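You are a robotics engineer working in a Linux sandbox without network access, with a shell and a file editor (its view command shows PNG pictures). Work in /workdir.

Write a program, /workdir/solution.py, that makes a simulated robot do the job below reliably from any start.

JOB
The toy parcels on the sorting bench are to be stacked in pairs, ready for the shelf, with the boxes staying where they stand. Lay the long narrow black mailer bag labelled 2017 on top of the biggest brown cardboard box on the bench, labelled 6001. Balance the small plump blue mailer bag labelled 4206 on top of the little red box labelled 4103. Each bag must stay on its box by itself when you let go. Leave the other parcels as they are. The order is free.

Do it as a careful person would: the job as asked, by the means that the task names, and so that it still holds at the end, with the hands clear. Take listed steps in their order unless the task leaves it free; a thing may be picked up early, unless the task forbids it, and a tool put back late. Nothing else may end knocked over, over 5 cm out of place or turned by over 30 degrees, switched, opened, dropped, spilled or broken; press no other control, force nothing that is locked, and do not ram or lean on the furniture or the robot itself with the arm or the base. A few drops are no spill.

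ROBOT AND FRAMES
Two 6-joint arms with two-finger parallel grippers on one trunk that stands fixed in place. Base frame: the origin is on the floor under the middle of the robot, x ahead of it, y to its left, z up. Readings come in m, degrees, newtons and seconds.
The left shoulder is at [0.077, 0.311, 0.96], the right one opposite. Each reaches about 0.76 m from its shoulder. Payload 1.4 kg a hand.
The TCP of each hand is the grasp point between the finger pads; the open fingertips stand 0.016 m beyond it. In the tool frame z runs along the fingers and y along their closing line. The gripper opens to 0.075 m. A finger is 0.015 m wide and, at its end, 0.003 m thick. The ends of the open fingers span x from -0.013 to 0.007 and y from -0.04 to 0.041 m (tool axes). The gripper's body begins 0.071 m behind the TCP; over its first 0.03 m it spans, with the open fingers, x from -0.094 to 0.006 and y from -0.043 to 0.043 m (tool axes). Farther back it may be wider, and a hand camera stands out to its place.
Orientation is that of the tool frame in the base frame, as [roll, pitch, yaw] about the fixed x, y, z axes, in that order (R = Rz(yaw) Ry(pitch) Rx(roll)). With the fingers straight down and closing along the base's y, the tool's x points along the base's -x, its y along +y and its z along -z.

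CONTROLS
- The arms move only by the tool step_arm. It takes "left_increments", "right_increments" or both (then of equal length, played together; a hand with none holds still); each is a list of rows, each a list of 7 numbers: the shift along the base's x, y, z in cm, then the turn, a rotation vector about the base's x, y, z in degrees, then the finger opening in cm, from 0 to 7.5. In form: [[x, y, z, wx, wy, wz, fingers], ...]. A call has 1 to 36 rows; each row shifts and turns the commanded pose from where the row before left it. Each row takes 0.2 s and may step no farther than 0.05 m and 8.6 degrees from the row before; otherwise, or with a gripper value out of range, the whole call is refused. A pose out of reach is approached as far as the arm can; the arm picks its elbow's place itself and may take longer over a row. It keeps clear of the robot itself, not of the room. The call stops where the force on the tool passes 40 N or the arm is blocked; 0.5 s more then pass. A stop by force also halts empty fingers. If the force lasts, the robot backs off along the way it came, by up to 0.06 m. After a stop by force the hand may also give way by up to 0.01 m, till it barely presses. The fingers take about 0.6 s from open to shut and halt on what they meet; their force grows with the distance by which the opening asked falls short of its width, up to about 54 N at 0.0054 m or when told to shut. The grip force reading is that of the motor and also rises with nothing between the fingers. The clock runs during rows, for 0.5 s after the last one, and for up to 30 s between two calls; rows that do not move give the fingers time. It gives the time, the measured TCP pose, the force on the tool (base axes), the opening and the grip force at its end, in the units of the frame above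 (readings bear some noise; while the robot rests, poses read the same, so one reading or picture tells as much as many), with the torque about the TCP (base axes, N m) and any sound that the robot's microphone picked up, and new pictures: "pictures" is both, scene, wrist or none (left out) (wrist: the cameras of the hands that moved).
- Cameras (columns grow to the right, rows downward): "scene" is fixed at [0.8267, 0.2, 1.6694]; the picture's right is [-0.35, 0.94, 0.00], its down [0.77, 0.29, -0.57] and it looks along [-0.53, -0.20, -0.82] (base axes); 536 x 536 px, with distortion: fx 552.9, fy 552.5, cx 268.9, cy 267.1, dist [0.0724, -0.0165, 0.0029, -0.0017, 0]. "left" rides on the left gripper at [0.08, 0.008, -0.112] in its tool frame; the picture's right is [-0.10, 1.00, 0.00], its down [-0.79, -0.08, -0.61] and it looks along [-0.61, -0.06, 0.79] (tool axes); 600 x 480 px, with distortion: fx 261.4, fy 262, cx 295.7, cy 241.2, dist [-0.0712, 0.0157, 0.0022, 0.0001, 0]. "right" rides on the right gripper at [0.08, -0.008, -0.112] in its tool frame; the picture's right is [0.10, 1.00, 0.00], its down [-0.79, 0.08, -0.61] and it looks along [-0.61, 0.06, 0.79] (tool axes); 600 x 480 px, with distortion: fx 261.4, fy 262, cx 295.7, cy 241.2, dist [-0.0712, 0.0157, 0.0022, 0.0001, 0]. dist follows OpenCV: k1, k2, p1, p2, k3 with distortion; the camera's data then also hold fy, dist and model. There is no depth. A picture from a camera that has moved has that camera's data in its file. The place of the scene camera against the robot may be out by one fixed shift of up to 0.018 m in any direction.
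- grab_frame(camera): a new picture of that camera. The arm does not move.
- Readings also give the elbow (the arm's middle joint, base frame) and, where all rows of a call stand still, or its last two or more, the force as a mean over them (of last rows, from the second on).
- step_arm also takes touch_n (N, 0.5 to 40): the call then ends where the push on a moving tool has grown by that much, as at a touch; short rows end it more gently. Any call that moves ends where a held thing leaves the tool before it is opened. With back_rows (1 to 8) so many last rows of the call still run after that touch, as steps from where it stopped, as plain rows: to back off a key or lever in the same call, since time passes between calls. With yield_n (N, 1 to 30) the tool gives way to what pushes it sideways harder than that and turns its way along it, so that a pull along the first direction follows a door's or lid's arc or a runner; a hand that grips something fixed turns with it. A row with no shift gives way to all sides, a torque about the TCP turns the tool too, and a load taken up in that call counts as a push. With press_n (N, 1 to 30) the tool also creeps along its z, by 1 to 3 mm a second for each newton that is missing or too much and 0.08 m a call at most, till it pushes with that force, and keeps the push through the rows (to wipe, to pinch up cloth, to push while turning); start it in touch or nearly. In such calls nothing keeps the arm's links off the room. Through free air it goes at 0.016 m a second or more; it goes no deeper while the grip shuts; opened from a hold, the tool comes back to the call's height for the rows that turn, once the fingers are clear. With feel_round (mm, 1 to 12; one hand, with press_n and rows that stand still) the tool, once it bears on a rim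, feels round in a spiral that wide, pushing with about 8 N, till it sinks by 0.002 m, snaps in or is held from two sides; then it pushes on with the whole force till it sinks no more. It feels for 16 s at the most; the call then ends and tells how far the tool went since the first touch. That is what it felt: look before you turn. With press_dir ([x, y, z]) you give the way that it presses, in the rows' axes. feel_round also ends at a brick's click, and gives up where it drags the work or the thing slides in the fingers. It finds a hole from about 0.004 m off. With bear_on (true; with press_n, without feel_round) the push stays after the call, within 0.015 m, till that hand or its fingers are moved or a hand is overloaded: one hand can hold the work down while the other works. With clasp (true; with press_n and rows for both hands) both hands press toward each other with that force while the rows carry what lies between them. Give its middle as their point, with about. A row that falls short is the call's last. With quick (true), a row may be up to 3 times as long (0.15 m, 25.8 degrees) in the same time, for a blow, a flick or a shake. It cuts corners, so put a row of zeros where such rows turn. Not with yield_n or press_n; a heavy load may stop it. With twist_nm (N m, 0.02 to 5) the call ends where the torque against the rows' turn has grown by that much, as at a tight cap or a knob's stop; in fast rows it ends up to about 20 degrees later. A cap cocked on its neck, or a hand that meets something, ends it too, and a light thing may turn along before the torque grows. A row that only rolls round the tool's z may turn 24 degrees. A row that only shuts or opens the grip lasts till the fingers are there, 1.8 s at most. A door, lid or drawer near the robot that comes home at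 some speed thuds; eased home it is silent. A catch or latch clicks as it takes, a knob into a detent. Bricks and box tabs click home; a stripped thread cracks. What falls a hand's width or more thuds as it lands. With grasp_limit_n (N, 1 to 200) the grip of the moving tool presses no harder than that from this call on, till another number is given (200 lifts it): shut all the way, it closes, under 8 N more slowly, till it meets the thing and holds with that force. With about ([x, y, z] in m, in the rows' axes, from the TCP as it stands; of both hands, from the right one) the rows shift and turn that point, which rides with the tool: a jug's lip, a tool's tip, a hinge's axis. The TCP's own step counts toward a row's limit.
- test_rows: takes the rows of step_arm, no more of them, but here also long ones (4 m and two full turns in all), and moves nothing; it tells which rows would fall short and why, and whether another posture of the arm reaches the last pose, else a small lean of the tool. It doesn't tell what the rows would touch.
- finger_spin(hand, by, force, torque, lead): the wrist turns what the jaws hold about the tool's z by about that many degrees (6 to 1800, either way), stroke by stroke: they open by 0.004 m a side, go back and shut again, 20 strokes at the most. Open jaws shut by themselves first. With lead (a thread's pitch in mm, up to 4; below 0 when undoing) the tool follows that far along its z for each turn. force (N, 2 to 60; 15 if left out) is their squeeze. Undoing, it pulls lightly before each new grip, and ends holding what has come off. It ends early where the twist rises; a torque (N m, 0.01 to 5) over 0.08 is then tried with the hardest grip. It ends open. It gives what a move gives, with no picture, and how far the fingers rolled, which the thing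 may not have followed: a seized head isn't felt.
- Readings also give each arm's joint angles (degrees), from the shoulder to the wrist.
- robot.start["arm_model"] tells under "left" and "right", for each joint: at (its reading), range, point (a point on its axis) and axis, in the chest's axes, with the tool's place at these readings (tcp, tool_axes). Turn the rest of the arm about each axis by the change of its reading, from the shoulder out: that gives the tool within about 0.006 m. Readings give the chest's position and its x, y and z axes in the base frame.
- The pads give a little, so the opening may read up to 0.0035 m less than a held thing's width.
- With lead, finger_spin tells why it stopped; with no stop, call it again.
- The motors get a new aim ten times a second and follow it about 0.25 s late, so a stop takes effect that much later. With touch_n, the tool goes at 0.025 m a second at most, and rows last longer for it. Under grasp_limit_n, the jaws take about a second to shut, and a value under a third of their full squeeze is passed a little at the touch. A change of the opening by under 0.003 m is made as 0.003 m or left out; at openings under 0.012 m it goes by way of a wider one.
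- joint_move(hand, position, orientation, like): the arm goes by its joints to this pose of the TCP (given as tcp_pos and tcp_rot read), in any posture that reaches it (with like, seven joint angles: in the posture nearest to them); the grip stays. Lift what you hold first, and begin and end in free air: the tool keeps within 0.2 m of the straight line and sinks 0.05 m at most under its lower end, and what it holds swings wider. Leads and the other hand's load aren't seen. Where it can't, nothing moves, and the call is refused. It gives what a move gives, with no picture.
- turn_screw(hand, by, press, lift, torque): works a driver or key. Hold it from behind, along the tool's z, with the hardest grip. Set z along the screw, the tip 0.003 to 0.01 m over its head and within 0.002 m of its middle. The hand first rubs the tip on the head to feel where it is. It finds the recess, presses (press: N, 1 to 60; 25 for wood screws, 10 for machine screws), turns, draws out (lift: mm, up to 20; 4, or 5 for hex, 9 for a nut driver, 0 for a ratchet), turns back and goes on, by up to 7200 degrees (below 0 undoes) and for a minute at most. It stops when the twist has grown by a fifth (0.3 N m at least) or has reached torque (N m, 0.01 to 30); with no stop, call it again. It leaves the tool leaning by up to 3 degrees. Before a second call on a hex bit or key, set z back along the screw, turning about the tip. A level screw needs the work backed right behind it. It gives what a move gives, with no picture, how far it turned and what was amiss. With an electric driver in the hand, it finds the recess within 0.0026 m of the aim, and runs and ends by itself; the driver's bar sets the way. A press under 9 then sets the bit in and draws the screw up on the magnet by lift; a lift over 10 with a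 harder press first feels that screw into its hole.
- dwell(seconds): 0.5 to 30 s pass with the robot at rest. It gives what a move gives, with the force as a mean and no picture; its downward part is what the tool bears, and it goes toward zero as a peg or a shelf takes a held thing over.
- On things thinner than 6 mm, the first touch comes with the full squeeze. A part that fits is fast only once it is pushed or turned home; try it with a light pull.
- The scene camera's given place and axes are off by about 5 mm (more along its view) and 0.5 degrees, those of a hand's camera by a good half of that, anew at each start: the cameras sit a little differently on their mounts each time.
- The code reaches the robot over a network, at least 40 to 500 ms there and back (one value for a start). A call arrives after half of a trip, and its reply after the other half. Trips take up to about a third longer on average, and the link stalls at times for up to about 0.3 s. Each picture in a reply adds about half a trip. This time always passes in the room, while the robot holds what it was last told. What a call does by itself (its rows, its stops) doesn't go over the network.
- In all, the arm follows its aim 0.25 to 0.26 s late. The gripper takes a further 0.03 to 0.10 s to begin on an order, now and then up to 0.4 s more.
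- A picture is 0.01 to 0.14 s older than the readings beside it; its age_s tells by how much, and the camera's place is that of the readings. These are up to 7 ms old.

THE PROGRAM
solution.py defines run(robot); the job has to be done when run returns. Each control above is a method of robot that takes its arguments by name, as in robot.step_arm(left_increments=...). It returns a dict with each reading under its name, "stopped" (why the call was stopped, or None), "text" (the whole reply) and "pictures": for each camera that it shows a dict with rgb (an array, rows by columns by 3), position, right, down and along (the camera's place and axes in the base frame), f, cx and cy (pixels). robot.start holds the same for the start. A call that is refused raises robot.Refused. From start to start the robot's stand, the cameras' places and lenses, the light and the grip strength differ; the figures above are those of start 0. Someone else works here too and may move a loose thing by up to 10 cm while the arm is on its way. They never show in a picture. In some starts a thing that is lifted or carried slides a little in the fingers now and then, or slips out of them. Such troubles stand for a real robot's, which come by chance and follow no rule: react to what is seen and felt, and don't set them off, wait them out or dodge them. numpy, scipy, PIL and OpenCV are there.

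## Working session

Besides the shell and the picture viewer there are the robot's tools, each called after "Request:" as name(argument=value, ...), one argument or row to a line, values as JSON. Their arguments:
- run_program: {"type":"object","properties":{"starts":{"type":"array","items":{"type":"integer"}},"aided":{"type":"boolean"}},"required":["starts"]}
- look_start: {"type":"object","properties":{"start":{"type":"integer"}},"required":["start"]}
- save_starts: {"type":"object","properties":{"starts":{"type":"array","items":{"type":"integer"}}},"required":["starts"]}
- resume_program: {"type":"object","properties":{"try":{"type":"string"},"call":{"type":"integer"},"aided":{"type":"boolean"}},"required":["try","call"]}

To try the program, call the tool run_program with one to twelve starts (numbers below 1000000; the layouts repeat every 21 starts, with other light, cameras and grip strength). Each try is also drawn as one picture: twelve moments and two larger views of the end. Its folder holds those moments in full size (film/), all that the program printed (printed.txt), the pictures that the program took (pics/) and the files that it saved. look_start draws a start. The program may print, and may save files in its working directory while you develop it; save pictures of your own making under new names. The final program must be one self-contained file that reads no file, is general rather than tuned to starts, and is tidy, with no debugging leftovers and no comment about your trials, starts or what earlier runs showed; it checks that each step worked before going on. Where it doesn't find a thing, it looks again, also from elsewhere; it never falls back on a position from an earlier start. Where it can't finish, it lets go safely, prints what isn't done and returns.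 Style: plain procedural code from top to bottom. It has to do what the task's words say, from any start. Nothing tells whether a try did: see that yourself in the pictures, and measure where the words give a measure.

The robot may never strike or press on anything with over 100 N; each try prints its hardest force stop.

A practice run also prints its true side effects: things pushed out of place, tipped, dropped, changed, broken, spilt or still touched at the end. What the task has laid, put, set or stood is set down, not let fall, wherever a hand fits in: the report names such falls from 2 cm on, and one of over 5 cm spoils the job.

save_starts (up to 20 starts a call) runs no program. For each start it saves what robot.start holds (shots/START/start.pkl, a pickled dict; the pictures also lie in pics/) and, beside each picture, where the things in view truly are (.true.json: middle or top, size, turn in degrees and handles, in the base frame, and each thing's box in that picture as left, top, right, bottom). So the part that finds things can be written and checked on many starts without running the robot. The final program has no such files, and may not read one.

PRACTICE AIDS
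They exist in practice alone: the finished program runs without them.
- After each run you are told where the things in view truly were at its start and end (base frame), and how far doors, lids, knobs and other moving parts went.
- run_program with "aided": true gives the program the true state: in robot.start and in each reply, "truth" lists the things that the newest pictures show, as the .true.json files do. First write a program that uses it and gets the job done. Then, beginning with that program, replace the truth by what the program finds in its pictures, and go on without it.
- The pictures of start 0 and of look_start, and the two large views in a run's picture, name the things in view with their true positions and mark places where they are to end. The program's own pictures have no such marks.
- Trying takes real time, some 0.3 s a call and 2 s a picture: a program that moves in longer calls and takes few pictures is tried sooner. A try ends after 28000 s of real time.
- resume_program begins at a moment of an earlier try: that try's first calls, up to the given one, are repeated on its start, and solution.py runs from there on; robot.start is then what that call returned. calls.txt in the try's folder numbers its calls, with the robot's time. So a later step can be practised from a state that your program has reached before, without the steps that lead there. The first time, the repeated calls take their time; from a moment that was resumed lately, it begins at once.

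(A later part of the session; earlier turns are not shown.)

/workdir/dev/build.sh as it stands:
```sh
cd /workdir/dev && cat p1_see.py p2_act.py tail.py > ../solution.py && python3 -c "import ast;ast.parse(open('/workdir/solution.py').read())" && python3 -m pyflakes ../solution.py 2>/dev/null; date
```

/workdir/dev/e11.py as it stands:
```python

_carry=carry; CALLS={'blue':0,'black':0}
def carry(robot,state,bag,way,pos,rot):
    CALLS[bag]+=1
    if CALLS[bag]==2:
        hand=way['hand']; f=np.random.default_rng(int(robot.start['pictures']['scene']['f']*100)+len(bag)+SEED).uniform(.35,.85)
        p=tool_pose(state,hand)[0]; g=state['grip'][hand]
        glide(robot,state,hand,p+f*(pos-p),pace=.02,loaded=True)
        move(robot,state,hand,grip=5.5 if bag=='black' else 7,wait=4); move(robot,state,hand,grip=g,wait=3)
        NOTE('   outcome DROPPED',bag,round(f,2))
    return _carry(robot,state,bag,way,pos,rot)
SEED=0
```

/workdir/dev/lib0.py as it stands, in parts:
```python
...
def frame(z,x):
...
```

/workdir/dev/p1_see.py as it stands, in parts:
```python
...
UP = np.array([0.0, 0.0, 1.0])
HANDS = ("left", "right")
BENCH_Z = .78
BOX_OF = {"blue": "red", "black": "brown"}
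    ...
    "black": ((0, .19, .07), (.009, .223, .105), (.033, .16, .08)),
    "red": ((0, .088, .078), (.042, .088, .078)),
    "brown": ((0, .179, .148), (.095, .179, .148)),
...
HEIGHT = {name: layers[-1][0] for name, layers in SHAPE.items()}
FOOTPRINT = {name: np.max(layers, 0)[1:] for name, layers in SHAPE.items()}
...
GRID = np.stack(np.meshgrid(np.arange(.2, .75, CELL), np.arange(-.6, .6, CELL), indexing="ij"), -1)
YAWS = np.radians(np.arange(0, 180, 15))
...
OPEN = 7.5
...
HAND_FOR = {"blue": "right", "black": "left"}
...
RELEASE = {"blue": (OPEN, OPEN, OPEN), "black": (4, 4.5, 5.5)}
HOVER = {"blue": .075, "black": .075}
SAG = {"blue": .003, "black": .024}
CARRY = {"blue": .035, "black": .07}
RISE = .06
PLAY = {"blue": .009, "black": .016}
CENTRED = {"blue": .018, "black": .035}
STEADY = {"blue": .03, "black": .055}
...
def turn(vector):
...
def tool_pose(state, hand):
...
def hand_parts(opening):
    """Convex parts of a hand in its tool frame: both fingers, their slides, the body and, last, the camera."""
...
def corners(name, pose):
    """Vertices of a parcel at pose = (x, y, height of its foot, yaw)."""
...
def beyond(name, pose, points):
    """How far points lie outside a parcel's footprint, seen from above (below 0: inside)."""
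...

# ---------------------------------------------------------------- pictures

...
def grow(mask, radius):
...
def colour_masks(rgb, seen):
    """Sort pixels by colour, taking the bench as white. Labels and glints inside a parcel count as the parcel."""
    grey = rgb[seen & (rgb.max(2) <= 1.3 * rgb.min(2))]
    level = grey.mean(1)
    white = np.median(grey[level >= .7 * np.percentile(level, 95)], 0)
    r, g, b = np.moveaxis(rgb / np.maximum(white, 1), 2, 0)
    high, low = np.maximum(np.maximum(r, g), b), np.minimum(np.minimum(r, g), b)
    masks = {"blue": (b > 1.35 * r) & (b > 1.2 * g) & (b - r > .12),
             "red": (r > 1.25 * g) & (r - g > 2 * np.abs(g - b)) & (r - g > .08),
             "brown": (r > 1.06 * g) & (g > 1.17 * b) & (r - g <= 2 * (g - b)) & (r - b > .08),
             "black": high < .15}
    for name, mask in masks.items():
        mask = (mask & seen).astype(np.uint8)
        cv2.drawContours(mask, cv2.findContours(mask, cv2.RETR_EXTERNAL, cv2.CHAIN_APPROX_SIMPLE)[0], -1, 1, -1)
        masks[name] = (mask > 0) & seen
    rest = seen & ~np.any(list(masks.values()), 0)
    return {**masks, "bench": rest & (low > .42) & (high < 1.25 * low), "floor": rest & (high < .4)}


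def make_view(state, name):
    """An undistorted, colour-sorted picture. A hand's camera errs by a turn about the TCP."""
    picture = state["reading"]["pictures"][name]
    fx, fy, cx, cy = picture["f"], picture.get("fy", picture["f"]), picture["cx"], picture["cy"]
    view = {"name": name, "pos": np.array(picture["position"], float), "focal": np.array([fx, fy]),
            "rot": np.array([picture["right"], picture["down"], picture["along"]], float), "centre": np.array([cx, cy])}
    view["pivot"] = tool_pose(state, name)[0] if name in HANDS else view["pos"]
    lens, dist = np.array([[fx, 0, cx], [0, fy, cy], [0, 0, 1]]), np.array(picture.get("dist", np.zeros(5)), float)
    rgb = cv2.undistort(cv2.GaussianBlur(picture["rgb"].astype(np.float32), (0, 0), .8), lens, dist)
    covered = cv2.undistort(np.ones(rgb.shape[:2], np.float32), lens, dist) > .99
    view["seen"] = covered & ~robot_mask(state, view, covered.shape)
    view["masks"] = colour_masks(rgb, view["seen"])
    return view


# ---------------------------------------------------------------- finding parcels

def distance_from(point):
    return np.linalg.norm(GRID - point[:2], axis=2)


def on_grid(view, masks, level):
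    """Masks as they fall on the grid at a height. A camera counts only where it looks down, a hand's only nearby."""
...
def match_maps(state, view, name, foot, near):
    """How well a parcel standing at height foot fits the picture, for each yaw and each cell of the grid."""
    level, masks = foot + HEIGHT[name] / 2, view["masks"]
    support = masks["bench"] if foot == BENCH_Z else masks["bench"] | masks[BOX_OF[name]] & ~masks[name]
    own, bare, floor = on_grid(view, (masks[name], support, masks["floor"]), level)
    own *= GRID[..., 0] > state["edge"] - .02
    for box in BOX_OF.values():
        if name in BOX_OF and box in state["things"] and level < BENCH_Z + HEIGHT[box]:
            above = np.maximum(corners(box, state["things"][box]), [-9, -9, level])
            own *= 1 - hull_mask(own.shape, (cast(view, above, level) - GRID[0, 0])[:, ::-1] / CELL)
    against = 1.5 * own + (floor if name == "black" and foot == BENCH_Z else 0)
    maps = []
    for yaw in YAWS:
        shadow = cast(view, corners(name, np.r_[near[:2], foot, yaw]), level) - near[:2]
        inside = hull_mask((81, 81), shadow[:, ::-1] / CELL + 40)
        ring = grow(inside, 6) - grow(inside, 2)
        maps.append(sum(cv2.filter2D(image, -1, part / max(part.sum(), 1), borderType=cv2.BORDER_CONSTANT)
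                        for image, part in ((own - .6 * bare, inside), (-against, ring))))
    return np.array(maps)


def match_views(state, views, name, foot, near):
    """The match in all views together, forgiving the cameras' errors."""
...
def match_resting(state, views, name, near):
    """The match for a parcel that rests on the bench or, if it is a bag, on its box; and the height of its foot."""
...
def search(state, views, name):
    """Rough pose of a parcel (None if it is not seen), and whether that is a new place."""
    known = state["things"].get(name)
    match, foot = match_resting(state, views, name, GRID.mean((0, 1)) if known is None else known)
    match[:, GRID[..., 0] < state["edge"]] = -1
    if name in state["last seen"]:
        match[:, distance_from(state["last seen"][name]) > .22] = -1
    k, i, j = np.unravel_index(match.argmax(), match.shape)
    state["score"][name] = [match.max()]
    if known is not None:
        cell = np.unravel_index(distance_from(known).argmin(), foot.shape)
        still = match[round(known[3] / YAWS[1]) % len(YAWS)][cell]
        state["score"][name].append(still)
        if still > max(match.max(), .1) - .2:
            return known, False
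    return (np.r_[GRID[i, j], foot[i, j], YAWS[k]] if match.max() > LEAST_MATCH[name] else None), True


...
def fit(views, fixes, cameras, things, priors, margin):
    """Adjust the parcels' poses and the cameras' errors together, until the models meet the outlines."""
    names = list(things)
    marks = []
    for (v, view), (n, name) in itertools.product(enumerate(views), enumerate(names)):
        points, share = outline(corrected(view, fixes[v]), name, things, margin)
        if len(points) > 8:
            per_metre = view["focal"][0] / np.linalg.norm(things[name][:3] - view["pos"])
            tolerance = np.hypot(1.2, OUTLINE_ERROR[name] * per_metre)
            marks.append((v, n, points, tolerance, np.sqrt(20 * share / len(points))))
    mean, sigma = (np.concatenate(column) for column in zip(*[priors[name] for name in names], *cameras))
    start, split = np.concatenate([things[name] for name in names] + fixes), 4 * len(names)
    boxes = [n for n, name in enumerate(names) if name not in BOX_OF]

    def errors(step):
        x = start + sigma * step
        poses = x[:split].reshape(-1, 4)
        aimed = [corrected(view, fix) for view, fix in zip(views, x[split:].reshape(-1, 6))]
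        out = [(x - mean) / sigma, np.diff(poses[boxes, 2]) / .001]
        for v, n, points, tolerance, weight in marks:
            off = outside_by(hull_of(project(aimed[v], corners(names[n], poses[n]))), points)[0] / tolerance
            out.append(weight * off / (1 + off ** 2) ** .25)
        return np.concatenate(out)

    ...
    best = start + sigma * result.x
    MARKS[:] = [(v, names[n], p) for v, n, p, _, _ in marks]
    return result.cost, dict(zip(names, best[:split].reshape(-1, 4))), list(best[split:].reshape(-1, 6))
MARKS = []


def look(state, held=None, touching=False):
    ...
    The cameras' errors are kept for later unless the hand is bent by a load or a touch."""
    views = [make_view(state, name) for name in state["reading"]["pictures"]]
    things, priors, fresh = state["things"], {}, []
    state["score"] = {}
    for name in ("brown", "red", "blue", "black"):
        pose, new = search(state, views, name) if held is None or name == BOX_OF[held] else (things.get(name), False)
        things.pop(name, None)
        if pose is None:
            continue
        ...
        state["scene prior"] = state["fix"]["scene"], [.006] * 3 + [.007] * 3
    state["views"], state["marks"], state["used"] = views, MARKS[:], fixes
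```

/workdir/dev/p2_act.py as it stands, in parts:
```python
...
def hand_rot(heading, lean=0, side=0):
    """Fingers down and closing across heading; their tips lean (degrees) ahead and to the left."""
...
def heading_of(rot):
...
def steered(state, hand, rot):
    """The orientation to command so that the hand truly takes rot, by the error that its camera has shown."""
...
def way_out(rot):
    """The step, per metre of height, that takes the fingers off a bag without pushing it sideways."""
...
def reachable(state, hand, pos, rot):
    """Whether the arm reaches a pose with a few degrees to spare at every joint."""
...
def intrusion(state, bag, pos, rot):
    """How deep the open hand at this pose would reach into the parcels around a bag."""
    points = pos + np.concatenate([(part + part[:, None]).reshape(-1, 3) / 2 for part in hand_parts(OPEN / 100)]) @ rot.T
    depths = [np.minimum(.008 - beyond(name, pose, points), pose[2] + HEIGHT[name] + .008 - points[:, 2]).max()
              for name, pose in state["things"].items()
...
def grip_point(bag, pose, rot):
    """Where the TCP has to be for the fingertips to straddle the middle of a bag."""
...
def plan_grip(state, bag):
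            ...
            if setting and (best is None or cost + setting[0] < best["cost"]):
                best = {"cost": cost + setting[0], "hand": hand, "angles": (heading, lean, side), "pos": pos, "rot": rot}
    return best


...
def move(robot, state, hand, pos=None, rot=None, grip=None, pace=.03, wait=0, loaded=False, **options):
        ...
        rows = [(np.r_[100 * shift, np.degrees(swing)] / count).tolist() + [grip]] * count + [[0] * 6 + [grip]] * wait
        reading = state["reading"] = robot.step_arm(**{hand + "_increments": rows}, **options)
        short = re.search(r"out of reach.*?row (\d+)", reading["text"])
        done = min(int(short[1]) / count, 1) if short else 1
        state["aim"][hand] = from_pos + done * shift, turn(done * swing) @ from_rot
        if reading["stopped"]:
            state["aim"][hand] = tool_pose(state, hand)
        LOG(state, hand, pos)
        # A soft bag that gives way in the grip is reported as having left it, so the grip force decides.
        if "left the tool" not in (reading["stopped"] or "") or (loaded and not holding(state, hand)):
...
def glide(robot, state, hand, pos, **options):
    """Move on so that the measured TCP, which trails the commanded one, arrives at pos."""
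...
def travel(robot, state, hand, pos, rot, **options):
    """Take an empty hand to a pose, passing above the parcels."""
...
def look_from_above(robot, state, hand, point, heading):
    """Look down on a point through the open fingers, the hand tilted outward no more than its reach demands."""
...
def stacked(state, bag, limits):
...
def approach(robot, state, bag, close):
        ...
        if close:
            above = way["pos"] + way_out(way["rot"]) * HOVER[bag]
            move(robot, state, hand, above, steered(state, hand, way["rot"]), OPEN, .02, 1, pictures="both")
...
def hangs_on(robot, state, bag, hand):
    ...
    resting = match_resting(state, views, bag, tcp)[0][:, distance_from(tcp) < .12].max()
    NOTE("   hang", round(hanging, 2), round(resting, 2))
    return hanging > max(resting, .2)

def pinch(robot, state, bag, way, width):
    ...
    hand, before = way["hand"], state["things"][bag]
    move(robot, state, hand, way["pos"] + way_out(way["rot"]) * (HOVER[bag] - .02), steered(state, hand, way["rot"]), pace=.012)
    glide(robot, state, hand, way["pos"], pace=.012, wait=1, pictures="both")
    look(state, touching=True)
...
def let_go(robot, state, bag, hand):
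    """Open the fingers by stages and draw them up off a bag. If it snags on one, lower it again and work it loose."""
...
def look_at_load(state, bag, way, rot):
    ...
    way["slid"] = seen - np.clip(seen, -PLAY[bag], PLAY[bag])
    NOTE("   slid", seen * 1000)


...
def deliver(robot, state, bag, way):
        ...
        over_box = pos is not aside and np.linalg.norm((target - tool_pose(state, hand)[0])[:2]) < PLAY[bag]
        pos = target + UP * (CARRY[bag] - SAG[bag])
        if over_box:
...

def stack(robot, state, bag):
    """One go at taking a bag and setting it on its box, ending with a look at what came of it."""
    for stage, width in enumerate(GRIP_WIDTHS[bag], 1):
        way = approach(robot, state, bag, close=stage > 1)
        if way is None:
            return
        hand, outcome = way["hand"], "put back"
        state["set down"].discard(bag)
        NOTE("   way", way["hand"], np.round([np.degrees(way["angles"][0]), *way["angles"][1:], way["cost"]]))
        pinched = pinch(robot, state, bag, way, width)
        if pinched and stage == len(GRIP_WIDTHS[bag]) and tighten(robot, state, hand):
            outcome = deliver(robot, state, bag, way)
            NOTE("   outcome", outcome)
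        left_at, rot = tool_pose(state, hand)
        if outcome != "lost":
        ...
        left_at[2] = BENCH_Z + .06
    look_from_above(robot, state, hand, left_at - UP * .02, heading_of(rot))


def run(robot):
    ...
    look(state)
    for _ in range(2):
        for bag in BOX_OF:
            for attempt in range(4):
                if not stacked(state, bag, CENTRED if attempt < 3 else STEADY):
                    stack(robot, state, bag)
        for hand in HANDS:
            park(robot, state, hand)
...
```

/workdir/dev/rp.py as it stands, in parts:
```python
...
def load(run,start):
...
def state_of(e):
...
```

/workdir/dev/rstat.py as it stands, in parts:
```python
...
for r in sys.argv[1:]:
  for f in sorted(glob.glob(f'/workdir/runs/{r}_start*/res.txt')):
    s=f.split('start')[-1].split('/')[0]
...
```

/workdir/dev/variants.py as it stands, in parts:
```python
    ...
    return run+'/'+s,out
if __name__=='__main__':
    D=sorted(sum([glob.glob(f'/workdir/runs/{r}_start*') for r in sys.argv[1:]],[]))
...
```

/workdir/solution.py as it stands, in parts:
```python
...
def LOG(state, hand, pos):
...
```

View /workdir/pics/a.png

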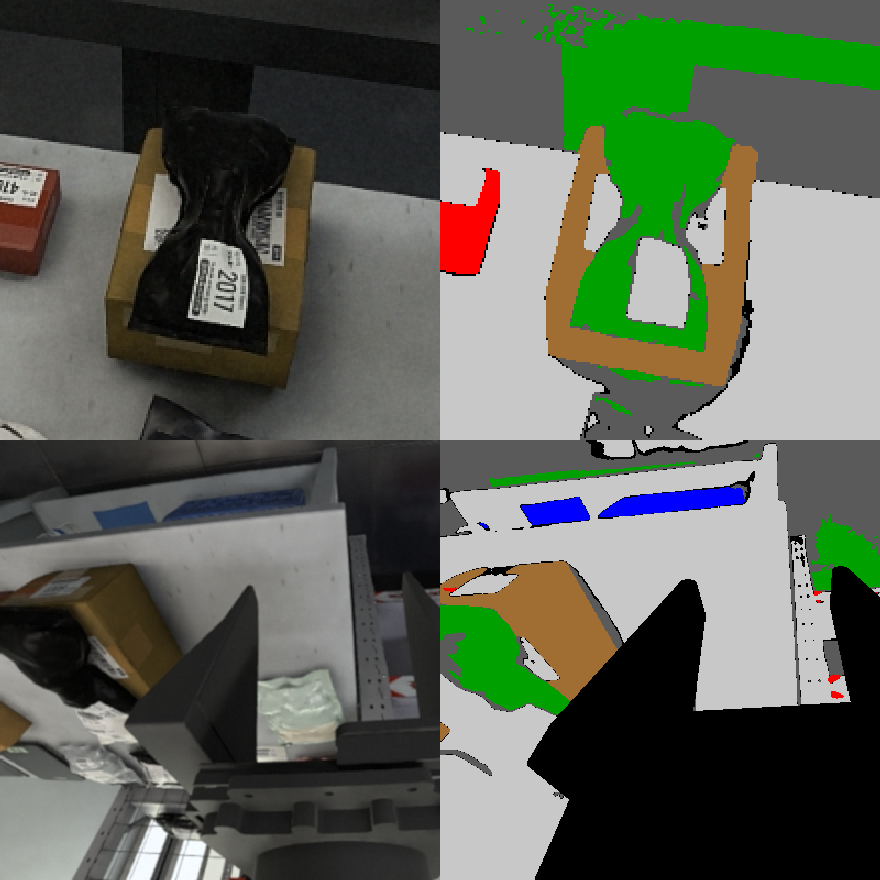

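```bash
cd /workdir/dev; cp p1_v016.py p1_see.py; cat > q2.py <<'E'
import sys,glob,numpy as np,rp,cv2,types,pickle
from multiprocessing import Pool
cv2.setNumThreads(1)
src=open('p1_see.py').read()
def mod(*reps):
    s=src
    for a,b in reps:
        assert a in s,a; s=s.replace(a,b)
    m=types.ModuleType('m'); exec(s,m.__dict__); return m
edge=('''    for box in BOX_OF.values():
        if name in BOX_OF and box''','''    own *= GRID[..., 0] > state["edge"]
    for box in BOX_OF.values():
        if name in BOX_OF and box''')
close=('''        cv2.drawContours(mask, cv2.findContours(mask, cv2.RETR_EXTERNAL, cv2.CHAIN_APPROX_SIMPLE)[0], -1, 1, -1)
''','''        bridged = grow(mask, 2)
        cv2.drawContours(bridged, cv2.findContours(bridged, cv2.RETR_EXTERNAL, cv2.CHAIN_APPROX_SIMPLE)[0], -1, 1, -1)
        mask = 1 - grow(1 - bridged, 2)
''')
neutral=('''    against = 1.5''','''    if name in BOX_OF and foot > BENCH_Z and BOX_OF[name] in state["things"]:
        bare = bare - on_grid(view, [masks["bench"]], level)[0] * (beyond(BOX_OF[name], state["things"][BOX_OF[name]], GRID) < 0)
    against = 1.5''')
M={'base':mod(),'edge':mod(edge),'close':mod(close),'neut':mod(neutral),'e+n':mod(edge,neutral),'e+c':mod(edge,close),'all':mod(edge,close,neutral)}
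def one(d):
    run,s=d.split('/')[-1].split('_start'); R=rp.load(run,s); out=[]
    for k in (-2,-1):
        st=rp.state_of(R[k]); T=st['things']
        if 'black' not in T or T['black'][2]<.85 or R[k]['held'] or 'edge' not in st: continue
        row=[]
        for P in M.values():
            views=[P.make_view(st,n) for n in st['reading']['pictures']]
            m=P.match_resting(st,views,'black',T['black'])[0]; m[:,P.GRID[...,0]<st['edge']]=-1
            dist=P.distance_from(T['black']); m=m.max(0)
            row.append((m[dist<.015].max(),m[(dist>.05)&(dist<.22)].max()))
        out.append((f'{run}/{s}/{k}',row))
    return out
if __name__=='__main__':
    D=sorted(sum([glob.glob(f'/workdir/runs/{r}_start*') for r in sys.argv[1:]],[]))
    A=sum(Pool(2).map(one,D,1),[]); X=np.array([r for _,r in A]); mg=X[...,0]-X[...,1]
    print(list(M)); np.set_printoptions(precision=2,suppress=True,linewidth=200)
    print('true min',X[...,0].min(0),'p10',np.percentile(X[...,0],10,axis=0)); print('margin min',mg.min(0),'p10',np.percentile(mg,10,axis=0),len(A))
    for i in np.argsort(mg[:,0])[:8]: print(A[i][0],mg[i],X[i,:,0])
E
time python3 q2.py 015 016 019 018
```

```text
['base', 'edge', 'close', 'neut', 'e+n', 'e+c', 'all']
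true min [0.33 0.34 0.43 0.45 0.46 0.43 0.5 ] p10 [0.49 0.5  0.53 0.57 0.59 0.53 0.62]
margin min [-0.24 -0.24 -0.36 -0.16 -0.2  -0.43 -0.51] p10 [0.   0.07 0.06 0.04 0.1  0.08 0.11] 54
019/6/-1 [-0.24 -0.24  0.06 -0.13 -0.14  0.05  0.05] [0.33 0.34 0.58 0.45 0.46 0.59 0.65]
018/11/-2 [-0.21 -0.21 -0.19 -0.16 -0.16 -0.19 -0.14] [0.76 0.76 0.78 0.88 0.88 0.78 0.91]
019/0/-2 [-0.08  0.02 -0.08 -0.04  0.02  0.01  0.01] [0.5  0.56 0.5  0.57 0.62 0.56 0.62]
018/0/-1 [-0.06  0.15 -0.06 -0.03  0.14  0.15  0.14] [0.5  0.67 0.51 0.57 0.73 0.67 0.74]
019/6/-2 [-0.03 -0.09 -0.36 -0.16 -0.2  -0.43 -0.51] [0.58 0.57 0.54 0.62 0.6  0.47 0.5 ]
019/0/-1 [-0.03 -0.   -0.02  0.01  0.   -0.01  0.  ] [0.55 0.57 0.55 0.62 0.64 0.57 0.64]
018/9/-1 [0.07 0.07 0.08 0.09 0.09 0.08 0.11] [0.54 0.54 0.55 0.61 0.61 0.55 0.62]
018/1/-2 [0.08 0.08 0.08 0.17 0.17 0.08 0.17] [0.97 0.97 1.   1.12 1.12 1.   1.15]
real	1m12.770s
user	2m20.566s
sys	0m1.019s
```

```bash
cd /workdir/dev; python3 - <<'E'
s=open('q2.py').read()
s=s.replace("M={'base'","""behind=('''    against = 1.5''','''    if name == "black" and foot > BENCH_Z:
        own *= GRID[..., 0] + (GRID[..., 0] - view["pos"][0]) * (level - BENCH_Z) / max(view["pos"][2] - level, .03) > state["edge"]
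    against = 1.5''')
M={'base':mod(),'e+n':mod(edge,neutral),'beh':mod(behind),'beh+n':mod(behind,neutral)}
M0={'base'""")
open('q2.py','w').write(s)
E
time python3 q2.py 015 016 019 018 012
```

```text
['base', 'e+n', 'beh', 'beh+n']
true min [0.33 0.46 0.19 0.25] p10 [0.49 0.59 0.35 0.45]
margin min [-0.24 -0.2  -0.49 -0.61] p10 [0.   0.1  0.08 0.1 ] 54
019/6/-1 [-0.24 -0.14  0.08  0.12] [0.33 0.46 0.4  0.53]
018/11/-2 [-0.21 -0.16 -0.42 -0.39] [0.76 0.88 0.58 0.71]
019/0/-2 [-0.08  0.02  0.27  0.29] [0.5  0.62 0.59 0.65]
018/0/-1 [-0.06  0.14  0.17  0.17] [0.5  0.73 0.53 0.6 ]
019/6/-2 [-0.03 -0.2  -0.49 -0.61] [0.58 0.6  0.19 0.25]
019/0/-1 [-0.03  0.    0.31  0.32] [0.55 0.64 0.65 0.71]
018/9/-1 [0.07 0.09 0.07 0.09] [0.54 0.61 0.54 0.61]
018/1/-2 [0.08 0.17 0.08 0.17] [0.97 1.12 0.97 1.12]
real	0m45.835s
user	1m29.160s
sys	0m1.191s
```

```bash
cd /workdir/dev; python3 - <<'E'
s=open('p1_v016.py').read()
def rep(a,b):
    global s
    assert s.count(a)==1,(s.count(a),a); s=s.replace(a,b)
rep('''    "red": ((0, .088''','''    "black on edge": ((0, .2, .06), (.05, .223, .05), (.09, .2, .02)),
    "red": ((0, .088''')
rep('''RISE = .06
''','''CLEARANCE = .033
RISE = .06
''')
rep('''    return {**masks, "bench": rest & (low > .42) & (high < 1.25 * low), "floor": rest & (high < .4)}''',
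'''    return {**masks, "black on edge": masks["black"],
            "bench": rest & (low > .42) & (high < 1.25 * low), "floor": rest & (high < .4)}''')
rep('''    view = {"name": name, "pos": np.array(picture["position"], float), "focal": np.array([fx, fy]),
            "rot": np.array([picture["right"], picture["down"], picture["along"]], float), "centre": np.array([cx, cy])}
''','''    view = {"name": name, "focal": np.array([fx, fy]), "centre": np.array([cx, cy]),
            "pos": np.array(picture["position"], float),
            "rot": np.array([picture["right"], picture["down"], picture["along"]], float)}
''')
rep('''    return view


# ---------------------------------------------------------------- finding''','''    return view


def newest_views(state):
    return [make_view(state, name) for name in state["reading"]["pictures"]]


# ---------------------------------------------------------------- finding''')
rep('''    level, masks = foot + HEIGHT[name] / 2, view["masks"]
    support = masks["bench"] if foot == BENCH_Z else masks["bench"] | masks[BOX_OF[name]] & ~masks[name]
    own, bare, floor = on_grid(view, (masks[name], support, masks["floor"]), level)
    for box in BOX_OF.values():
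        if name in BOX_OF and box in state["things"] and level < BENCH_Z + HEIGHT[box]:
            above = np.maximum(corners(box, state["things"][box]), [-9, -9, level])
''','''    level, masks, things = foot + HEIGHT[name] / 2, view["masks"], state["things"]
    own, bare, floor = on_grid(view, (masks[name], masks["bench"], masks["floor"]), level)
    if name == "black":
        own *= GRID[..., 0] > state["edge"]
    if foot > BENCH_Z and BOX_OF[name] in things:
        # Over a box, its own colour shows that it is bare, whereas white may be the label of either parcel.
        bare *= beyond(BOX_OF[name], things[BOX_OF[name]], GRID) > 0
        bare += on_grid(view, [masks[BOX_OF[name]] & ~masks[name]], level)[0]
    for box in BOX_OF.values():
        if name in BOX_OF and box in things and level < BENCH_Z + HEIGHT[box]:
            above = np.maximum(corners(box, things[box]), [-9, -9, level])
''')
rep('''    state["score"][name] = [match.max()]
''','')
rep('''        still = match[round(known[3] / YAWS[1]) % len(YAWS)][cell]
        state["score"][name].append(still)
        if still > max(match.max(), .1) - .2:
''','''        if match[round(known[3] / YAWS[1]) % len(YAWS)][cell] > max(match.max(), .1) - .2:
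''')
rep('''    MARKS[:] = [(v, names[n], p) for v, n, p, _, _ in marks]
''','')
rep('''MARKS = []
''','')
rep('''    views = [make_view(state, name) for name in state["reading"]["pictures"]]
    things, priors, fresh = state["things"], {}, []
    state["score"] = {}
''','''    views, things, priors, fresh = newest_views(state), state["things"], {}, []
''')
rep('''    state["views"], state["marks"], state["used"] = views, MARKS[:], fixes
''','''

def against_box(state):
    """Where the black bag may lean on a long side of its box, unless it is seen to lie elsewhere:
    how well it matches there, its place on the bench and the direction away from that side."""
    box, bag = state["things"].get("brown"), state["things"].get("black")
    if box is None or (bag is not None and not 0 < beyond("brown", box, bag) < .06):
        return None
    axes = turn(UP * box[3])
    along, across = np.moveaxis((GRID - box[:2]) @ axes[:2, :2], 2, 0)
    gap = np.abs(across) - FOOTPRINT["brown"][1] / 2
    match = match_views(state, newest_views(state), "black on edge", BENCH_Z, box).max(0)
    match[(gap < .01) | (gap > .06) | (np.abs(along) > FOOTPRINT["brown"][0] / 2)] = -9
    cell = np.unravel_index(match.argmax(), match.shape)
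    outward = axes[:, 1] * np.sign(across[cell])
    return match[cell], np.r_[GRID[cell], BENCH_Z] + outward * max(.034 - gap[cell], 0), outward
''')
open('p1_see.py','w').write(s)

s=open('p2_v016.py').read()
rep('''    points = pos + np.concatenate([(part + part[:, None]).reshape(-1, 3) / 2 for part in hand_parts(OPEN / 100)]) @ rot.T
''','''    midpoints = np.concatenate([(part + part[:, None]).reshape(-1, 3) / 2 for part in hand_parts(OPEN / 100)])
    points = pos + midpoints @ rot.T
''')
rep('''                best = {"cost": cost + setting[0], "hand": hand, "angles": (heading, lean, side), "pos": pos, "rot": rot}
''','''                best = {"cost": cost + setting[0], "hand": hand, "angles": (heading, lean, side),
                        "pos": pos, "rot": rot}
''')
rep('''        reading = state["reading"] = robot.step_arm(**{hand + "_increments": rows}, **options)
''','''        try:
            reading = state["reading"] = robot.step_arm(**{hand + "_increments": rows}, **options)
        except robot.Refused:
            return False
''')
rep('''        LOG(state, hand, pos)
''','')
rep('''    views = [make_view(state, name) for name in state["reading"]["pictures"]]
    tcp = tool_pose(state, hand)[0]
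''','''    views, tcp = newest_views(state), tool_pose(state, hand)[0]
''')
rep('''    NOTE("   hang", round(hanging, 2), round(resting, 2))
''','')
rep('''    move(robot, state, hand, way["pos"] + way_out(way["rot"]) * (HOVER[bag] - .02), steered(state, hand, way["rot"]), pace=.012)
''','''    above = way["pos"] + way_out(way["rot"]) * (HOVER - .02)
    move(robot, state, hand, above, steered(state, hand, way["rot"]), pace=.012)
''')
rep('way_out(way["rot"]) * HOVER[bag]','way_out(way["rot"]) * HOVER')
rep('''    NOTE("   slid", seen * 1000)
''','')
rep('pos = target + UP * (CARRY[bag] - SAG[bag])','pos = target + UP * CLEARANCE')
rep('''def stack(robot, state, bag):
    """One go at taking a bag and setting it on its box, ending with a look at what came of it."""
''','''def pull_clear(robot, state):
    """If the black bag leans on its box or lies too close for a grip across it, pinch it lengthwise and draw it off."""
    hand, found = HAND_FOR["black"], against_box(state)
    if found:
        look_from_above(robot, state, hand, found[1] + UP * .05, 0)
        found = against_box(state)
    if not found or found[0] < .45:
        return
    _, spot, outward = found
    state["things"].setdefault("black", np.r_[spot, state["things"]["brown"][3]])
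    low, clear = spot + outward * .008 + UP * .02, spot + outward * .09 + UP * .03
    for side in sorted(range(-35, 40, 5), key=abs):
        rot = hand_rot(np.arctan2(outward[1], outward[0]), 0, side)
        if reachable(state, hand, spot + UP * .13, rot) and intrusion(state, "black", clear, rot) == 0:
            break
    else:
        return
    travel(robot, state, hand, spot + UP * .15, steered(state, hand, rot))
    glide(robot, state, hand, spot + UP * .09, pace=.012)
    glide(robot, state, hand, low, pace=.006)
    for opening in (4, 2.2):
        move(robot, state, hand, grip=opening, wait=1)
    move(robot, state, hand, clear, pace=.006)
    let_go(robot, state, "black", hand)
    del state["things"]["black"]
    look_from_above(robot, state, hand, clear, 0)


def stack(robot, state, bag):
    """One go at setting a bag on its box, ending with a look at what came of it. Tells whether it found a grip."""
    if bag == "black":
        pull_clear(robot, state)
''')
rep('''        if way is None:
            return
        hand, outcome''','''        if way is None:
            return stage > 1
        hand, outcome''')
rep('''        NOTE("   way", way["hand"], np.round([np.degrees(way["angles"][0]), *way["angles"][1:], way["cost"]]))
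''','')
rep('''            NOTE("   outcome", outcome)
''','')
rep('''    look_from_above(robot, state, hand, left_at - UP * .02, heading_of(rot))
''','''    look_from_above(robot, state, hand, left_at - UP * .02, heading_of(rot))
    return True
''')
rep('''    for _ in range(2):
        for bag in BOX_OF:
            for attempt in range(4):
                if not stacked(state, bag, CENTRED if attempt < 3 else STEADY):
                    stack(robot, state, bag)
''','''    for _ in range(3):
        for bag in BOX_OF:
            for limits in (CENTRED, CENTRED, CENTRED, STEADY):
                if stacked(state, bag, limits) or not stack(robot, state, bag):
                    break
''')
open('p2_act.py','w').write(s)
s=open('p1_see.py').read()
rep('HOVER = {"blue": .075, "black": .075}','HOVER = .075')
open('p1_see.py','w').write(s)
E
cat > tail.py <<'E'


import pickle, sys, copy
REC = []
SCORE = {}
np.set_printoptions(precision=3, suppress=True, linewidth=200)
def NOTE(*a):
    print(*a, file=open('log.txt', 'a'))
def spy(name, after):
    """Wrap a function; after(locals at return, result)."""
    f = globals()[name]
    def wrapped(*a, **k):
        box = {}
        def prof(frame, event, arg):
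            if event == 'return' and frame.f_code is f.__code__: box.update(frame.f_locals)
        old = sys.gettrace()
        def tr(frame, event, arg):
            if frame.f_code is f.__code__:
                frame.f_trace_lines = False
                def loc(frame, event, arg):
                    prof(frame, event, arg); return loc
                return loc
            return old(frame, event, arg) if old else None
        sys.settrace(tr)
        try: r = f(*a, **k)
        finally: sys.settrace(old)
        after(box, r); return r
    globals()[name] = wrapped
_move = move
def move(robot, state, hand, *a, **k):
    ok = _move(robot, state, hand, *a, **k)
    r = state['reading']; p, R = tool_pose(state, hand)
    note = [l[:150] for l in r['text'].split('\n') if 'out of reach' in l or 'sound' in l or 'heard' in l]
    NOTE(f"  {hand[0]} t={r['clock']} p={p} e={np.round((p-state['aim'][hand][0])*1000)} Fz={r[hand+'_wrist_force'][2]} o={r[hand+'_opening']} gf={r[hand+'_finger_force']} {(r['stopped'] or '')[:60]} {note or ''}")
    return ok
spy('search', lambda L, r: SCORE.__setitem__(L['name'], [L['match'].max()] + ([L['match'][round(L['known'][3] / YAWS[1]) % len(YAWS)][L['cell']]] if 'cell' in L else [])))
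spy('hangs_on', lambda L, r: NOTE("   hang", round(L['hanging'], 2), round(L['resting'], 2)))
_load = look_at_load
def look_at_load(state, bag, way, rot):
    _load(state, bag, way, rot)
    NOTE("   slid", 1000 * (state['things'][bag][:3] - tool_pose(state, way['hand'])[0] + grip_point(bag, np.zeros(4), rot) + UP * SAG[bag]))
_pinch = pinch
def pinch(robot, state, bag, way, width):
    NOTE("   way", way["hand"], np.round([np.degrees(way["angles"][0]), *way["angles"][1:], way["cost"]]))
    return _pinch(robot, state, bag, way, width)
_deliver = deliver
def deliver(*a):
    r = _deliver(*a); NOTE("   outcome", r); return r
_against = against_box
def against_box(state):
    r = _against(state)
    if r: NOTE("   outcome against %.2f" % r[0], (r[1][:2] * 1000).round(), r[2][:2].round(1))
    return r
_look = look
def look(state, held=None, touching=False):
    before = copy.deepcopy({k: state[k] for k in ('things', 'last seen', 'edge', 'fix', 'scene prior')})
    SCORE.clear()
    _look(state, held, touching)
    NOTE(f"LOOK{len(REC)} {held or ''} " + ' | '.join(f"{n} {'/'.join('%.2f' % x for x in SCORE.get(n, []))} {np.round(p[:3]*1000).astype(int).tolist()} {np.degrees(p[3])%180:.0f}".replace(', ', ',') for n, p in state['things'].items()),
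         {h[0]: np.degrees(state['fix'][h][3:]).round().tolist() for h in HANDS})
    r = {k: v for k, v in state['reading'].items() if k != 'text'}
    r['pictures'] = {n: {**p, 'rgb': cv2.imencode('.png', p['rgb'])[1]} for n, p in r['pictures'].items()}
    REC.append({'reading': r, 'before': before, 'held': held, 'touching': touching, 'arms': state['arms']})
_run = run
def run(robot):
    try:
        _run(robot)
    finally:
        pickle.dump(REC, open('rec.pkl', 'wb'))
E
cat > e15.py <<'E'

_first = [True]
_stack = stack
def stack(robot, state, bag):
    if bag == 'blue' and state['things'].get('blue', [0, 0, 0])[2] > .8:
        state['set down'].add('blue'); return False
    return _stack(robot, state, bag)
_edge = near_edge
def run(robot):
    robot.start = {**robot.step_arm(left_increments=[[0] * 6 + [OPEN]] * 3, pictures='both'), 'arm_model': robot.start['arm_model']}
    try: _run(robot)
    finally: pickle.dump(REC, open('rec.pkl', 'wb'))
E
cat p1_see.py p2_act.py tail.py e15.py > ../solution.py; python3 -m pyflakes ../solution.py; awk 'length>120' p1_see.py p2_act.py; grep -n "^ *\(7[0-9]\|8[0-9]\)[ .:]" ../runs/018_start7/calls.txt | cut -c1-150 | head -30
```

```text
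70:70 131.8 s step_arm
71:71 134.8 s step_arm
72:72 137.1 s step_arm
73:73 139.1 s step_arm
74:74 141.4 s step_arm
75:75 142.6 s step_arm
76:76 144.2 s step_arm
77:77 145.4 s step_arm
78:78 151.5 s step_arm
79:79 152.9 s step_arm
80:80 154.9 s step_arm
81:81 156.5 s step_arm
82:82 157.4 s step_arm
83:83 159.1 s step_arm
84:84 161.3 s step_arm
85:85 163.1 s step_arm
86:86 165.2 s step_arm
87:87 170.8 s step_arm
88:88 172.5 s step_arm
89:89 174.6 s step_arm
python3.13: No module named pyflakes
```

Request:
resume_program(
  try="018_start3",
  call=105,
  aided=true,
)

```text
start 3: the program ran to its end; ended at 332 s after 76 calls; force stops 0; side effects: none; picture: runs/026_start3/film.png
truly, at the start (base frame, m): mailer bag middle [0.416, 0.276, 0.805], turned 0.0 degrees; parcel box middle [0.42, 0.08, 0.827], turned -90.0 degrees; mailer bag middle [0.41, -0.27, 0.821], turned -90.0 degrees; parcel box middle [0.4, -0.11, 0.801], turned -90.0 degrees; mailer bag middle [0.682, -0.089, 0.807], turned -90.0 degrees
truly, at the end (base frame, m): mailer bag middle [0.419, 0.079, 0.891]; parcel box middle [0.42, 0.08, 0.827], turned -90.0 degrees; mailer bag middle [0.428, -0.108, 0.854]; parcel box middle [0.428, -0.107, 0.801], turned -91.0 degrees; parcel box middle [0.65, -0.425, 0.815], turned -84.0 degrees
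The blue bag 4206 lies on the red box 4103, 0.5 cm from its middle.
The black bag 2017 lies on the brown box 6001, 0.1 cm from its middle.
```

Request:
resume_program(
  try="018_start7",
  call=98,
  aided=true,
)

```text
start 7: the program ran to its end; ended at 308 s after 54 calls; force stops 0; side effects: none; picture: runs/027_start7/film.png
truly, at the start (base frame, m): mailer bag middle [0.516, 0.226, 0.805], turned 0.0 degrees; parcel box middle [0.52, 0.03, 0.827], turned -90.0 degrees; mailer bag middle [0.51, -0.32, 0.821], turned -90.0 degrees; parcel box middle [0.5, -0.16, 0.801], turned -90.0 degrees
truly, at the end (base frame, m): mailer bag middle [0.515, 0.032, 0.891]; parcel box middle [0.52, 0.03, 0.827], turned -90.0 degrees; mailer bag middle [0.494, -0.15, 0.857]; parcel box middle [0.5, -0.158, 0.801], turned -90.0 degrees
The blue bag 4206 lies on the red box 4103, 1.2 cm from its middle.
The black bag 2017 lies on the brown box 6001, 0.5 cm from its middle.
```

Request:
resume_program(
  try="018_start13",
  call=77,
  aided=true,
)

```text
start 13: the program ran to its end; ended at 260 s after 49 calls; force stops 0; side effects: none; picture: runs/028_start13/film.png
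truly, at the start (base frame, m): mailer bag middle [0.466, 0.226, 0.805], turned 0.0 degrees; parcel box middle [0.47, 0.03, 0.827], turned -90.0 degrees; mailer bag middle [0.46, -0.32, 0.821], turned -90.0 degrees; parcel box middle [0.45, -0.16, 0.801], turned -90.0 degrees
truly, at the end (base frame, m): mailer bag middle [0.465, 0.023, 0.891]; parcel box middle [0.47, 0.03, 0.827], turned -90.0 degrees; mailer bag middle [0.449, -0.15, 0.857]; parcel box middle [0.45, -0.16, 0.801], turned -90.0 degrees
The blue bag 4206 lies on the red box 4103, 1.2 cm from its middle.
The black bag 2017 lies on the brown box 6001, 0.9 cm from its middle.
```

Request:
resume_program(
  try="018_start7",
  call=69,
  aided=true,
)

```text
start 7: the program ran to its end; ended at 227 s after 48 calls; force stops 0; side effects: none; picture: runs/029_start7/film.png
truly, at the start (base frame, m): mailer bag middle [0.516, 0.226, 0.805], turned 0.0 degrees; parcel box middle [0.52, 0.03, 0.827], turned -90.0 degrees; mailer bag middle [0.51, -0.32, 0.821], turned -90.0 degrees; parcel box middle [0.5, -0.16, 0.801], turned -90.0 degrees
truly, at the end (base frame, m): mailer bag middle [0.512, 0.025, 0.891]; parcel box middle [0.52, 0.03, 0.827], turned -90.0 degrees; mailer bag middle [0.494, -0.15, 0.857]; parcel box middle [0.5, -0.158, 0.801], turned -90.0 degrees
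The blue bag 4206 lies on the red box 4103, 1.1 cm from its middle.
The black bag 2017 lies on the brown box 6001, 0.9 cm from its middle.
```

```bash
cd /workdir/dev; python3 brief.py 026 3 | cut -c1-200; python3 brief.py 027 7 | cut -c1-200 | head -8; python3 brief.py 028 13 | cut -c1-200 | head -8; python3 brief.py 029 7 | cut -c1-200 | head -8
```

```text
== 3
0  :: blue 0.39 [327,-133,780] 88 | red 0.86 [404,-120,778] 179 | black MISSING | brown 1.12 [412,69,778] 0
1 r t198 [325,-156,964] o75 g0.0 :: blue 0.81/0.71 [333,-123,778] 88 | red 1.19/1.04 [408,-112,779] 179
2 r t201 [335,-123,892] o75 g0.1 :: blue 0.71/0.69 [338,-113,780] 88 | red 0.81/0.81 [414,-101,780] 179
   way right [88.  0.  0. 96.]
3 r t206 [342,-111,837] o75 g0.1 :: blue 0.58/0.58 [339,-111,777] 89 | red 0.93/0.93 [416,-99,780] 179
4 r t218 [352,-105,888] o16 g4.9 :: blue  [342,-109,843] 90 | red 1.22/1.14 [430,-98,781] 178 s[-10,-4,-8]
5 r t220 [432,-97,901] o16 g4.2 :: blue  [428,-100,856] 89 | red 0.27/0.27 [432,-97,781] 179 s[-5,-3,-9]
6 r t224 [436,-95,867] o16 g4.0 :: blue  [429,-98,825] 90 | red 0.20/0.20 [432,-96,782] 179 s[-7,-3,-5] /outcome placed /hang 0.39 0.91
7 r t233 [423,-119,990] o75 g0.1 :: blue 1.10/1.10 [431,-101,822] 90 | red 0.07/0.07 [433,-99,781] 179 /outcome against 0.03 [340. 197.] [0. 1.]
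8 l t240 [319,198,987] o75 g0.0 :: black MISSING | brown 1.35/1.35 [424,88,778] 180 /outcome against 0.73 [400. 196.] [0. 1.] /hang 0.44 0.57
9 l t267 [383,288,962] o75 g0.1 :: black 0.66 [389,251,782] 21 | brown 1.33/1.33 [422,82,777] 0
10 l t270 [372,243,944] o75 g0.1 :: black 0.75/0.75 [385,257,782] 20 | brown 1.29/1.29 [420,83,779] 0
11 l t273 [387,256,874] o75 g0.1 :: black 0.57/0.57 [384,258,780] 21 | brown 1.23/1.23 [420,83,778] 0
   way left [21. 10.  0. 14.]
12 l t277 [388,255,796] o74 g0.2 :: black 0.50/0.49 [382,261,782] 18 | brown 0.65/0.65 [418,82,779] 0 /hang 0.32 0.51
13 l t293 [382,260,859] o75 g0.1 :: black 0.55/0.36 [389,251,781] 24 | brown 1.22/1.22 [417,84,777] 0
14 l t295 [388,252,861] o75 g0.0 :: black 0.52/0.52 [389,250,781] 25 | brown 1.18/1.18 [415,85,778] 0
   way left [25. 10.  0. 14.]
15 l t299 [388,249,795] o75 g0.8 :: black 0.50/0.49 [388,249,786] 24 | brown 0.64/0.64 [415,83,779] 180
16 l t311 [390,248,951] o22 g4.8 :: black  [402,256,929] 28 | brown 1.03/1.03 [414,85,777] 180 s[9,7,8]
17 l t314 [412,86,943] o22 g4.5 :: black  [417,82,917] 179 | brown 0.41/0.40 [417,91,780] 179 s[3,-5,5]
18 l t318 [415,91,908] o22 g4.2 :: black  [428,87,884] 178 | brown 0.40/0.40 [421,93,779] 179 s[11,-4,6] /outcome placed /hang 0.5 0.97
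19 l t326 [374,102,1035] o75 g0.0 :: black 0.97/0.93 [426,89,875] 177 | brown 0.43/0.43 [421,93,776] 180
20 l t330 [258,437,1008] o75 g0.1 :: black 0.51/0.48 [422,92,874] 179 | brown 0.44/0.37 [421,92,779] 180
== 7
0  :: blue 0.76 [490,-161,819] 92 | red 0.36 [500,-171,777] 0 | black 0.38 [523,112,789] 171 | brown 1.29 [518,17,776] 0 /outcome against 0.65 [545. 125.] [-0.  1.]
1 l t196 [483,140,987] o75 g0.0 :: black 0.42/0.39 [523,117,781] 171 | brown 1.74/1.73 [521,16,775] 1 /outcome against 0.83 [560. 124.] [-0.  1.] /hang 0.42 0.94
2 l t234 [511,223,958] o75 g0.0 :: black 1.02 [571,223,783] 170 | brown 1.31/1.31 [524,20,780] 0
3 l t236 [517,234,936] o75 g0.1 :: black 1.11/1.11 [573,227,784] 170 | brown 1.24/1.24 [526,23,780] 0
4 l t240 [564,228,854] o75 g0.1 :: black 0.69/0.67 [572,230,783] 170 | brown 1.21/1.21 [527,25,781] 180
   way left [350.  30.   0.  32.]
5 l t244 [570,231,807] o75 g0.1 :: black 0.65/0.65 [570,233,782] 169 | brown 0.92/0.92 [527,26,781] 180 /hang 0.3 0.74
== 13
0  :: blue 1.22 [447,-168,822] 88 | red 0.35 [446,-178,777] 179 | black 0.54 [493,111,786] 169 | brown 1.24 [466,12,777] 1 /outcome against 0.84 [490. 120.] [-0.  1.]
1 l t163 [448,133,974] o75 g0.0 :: black 0.60/0.56 [499,110,783] 167 | brown 1.32/1.31 [466,11,776] 0 /outcome against 0.89 [495. 120.] [-0.  1.] /hang 0.41 0.92
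2 l t192 [464,215,947] o74 g0.1 :: black 1.07 [505,229,779] 176 | brown 1.30/1.29 [467,19,780] 1
3 l t194 [467,232,926] o74 g0.1 :: black 1.17/1.17 [507,232,780] 176 | brown 1.26/1.26 [470,23,781] 1
4 l t197 [501,233,852] o74 g0.0 :: black 0.86/0.85 [505,236,776] 178 | brown 1.26/1.26 [472,26,782] 0
   way left [-2. 20.  0. 20.]
5 l t202 [505,237,798] o74 g0.0 :: black 0.52/0.48 [506,238,781] 176 | brown 0.96/0.96 [470,27,781] 180 /hang 0.3 0.67
== 7
0  :: blue 1.38 [502,-150,821] 90 | red 0.52 [509,-160,778] 1 | black 0.58 [540,152,784] 172 | brown 1.28 [527,31,778] 0 /outcome against 0.58 [540. 139.] [-0.  1.]
1 l t134 [484,152,981] o75 g0.1 :: black 0.71/0.58 [541,150,781] 176 | brown 1.72/1.72 [527,26,778] 0 /outcome against 0.61 [540. 135.] [-0.  1.] /hang 0.42 0.86
2 l t161 [492,234,956] o74 g0.0 :: black 1.04 [533,238,781] 167 | brown 1.28/1.28 [529,24,778] 0
3 l t164 [491,246,944] o74 g0.1 :: black 1.08/1.08 [532,239,781] 167 | brown 1.19/1.19 [530,25,779] 0
4 l t167 [523,241,862] o74 g0.0 :: black 0.66/0.66 [531,242,779] 168 | brown 1.31/1.31 [529,29,778] 0
   way left [348.  25.   0.  27.]
5 l t171 [533,243,801] o75 g0.1 :: black 0.45/0.44 [531,242,780] 166 | brown 0.93/0.93 [529,26,780] 0 /hang 0.32 0.64
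```

View /workdir/runs/026_start3/film.png

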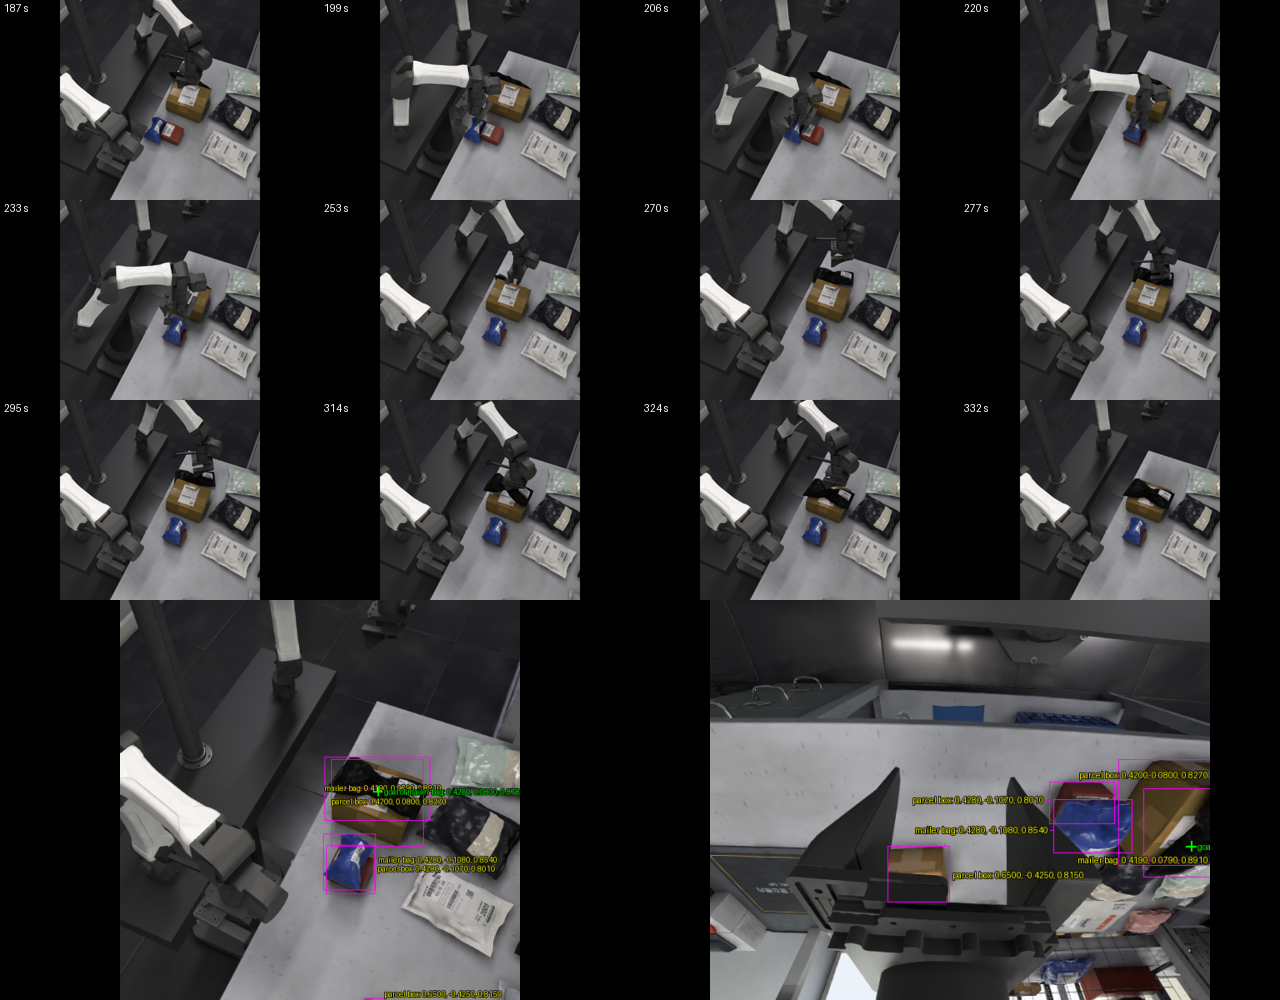

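```bash
cd /workdir/dev; sed -i 's/^SEED=0/SEED=5/' e11.py; cat p1_see.py p2_act.py tail.py e11.py > ../solution.py; python3 -c "import ast;ast.parse(open('/workdir/solution.py').read())"
```

```text
(no output)
```

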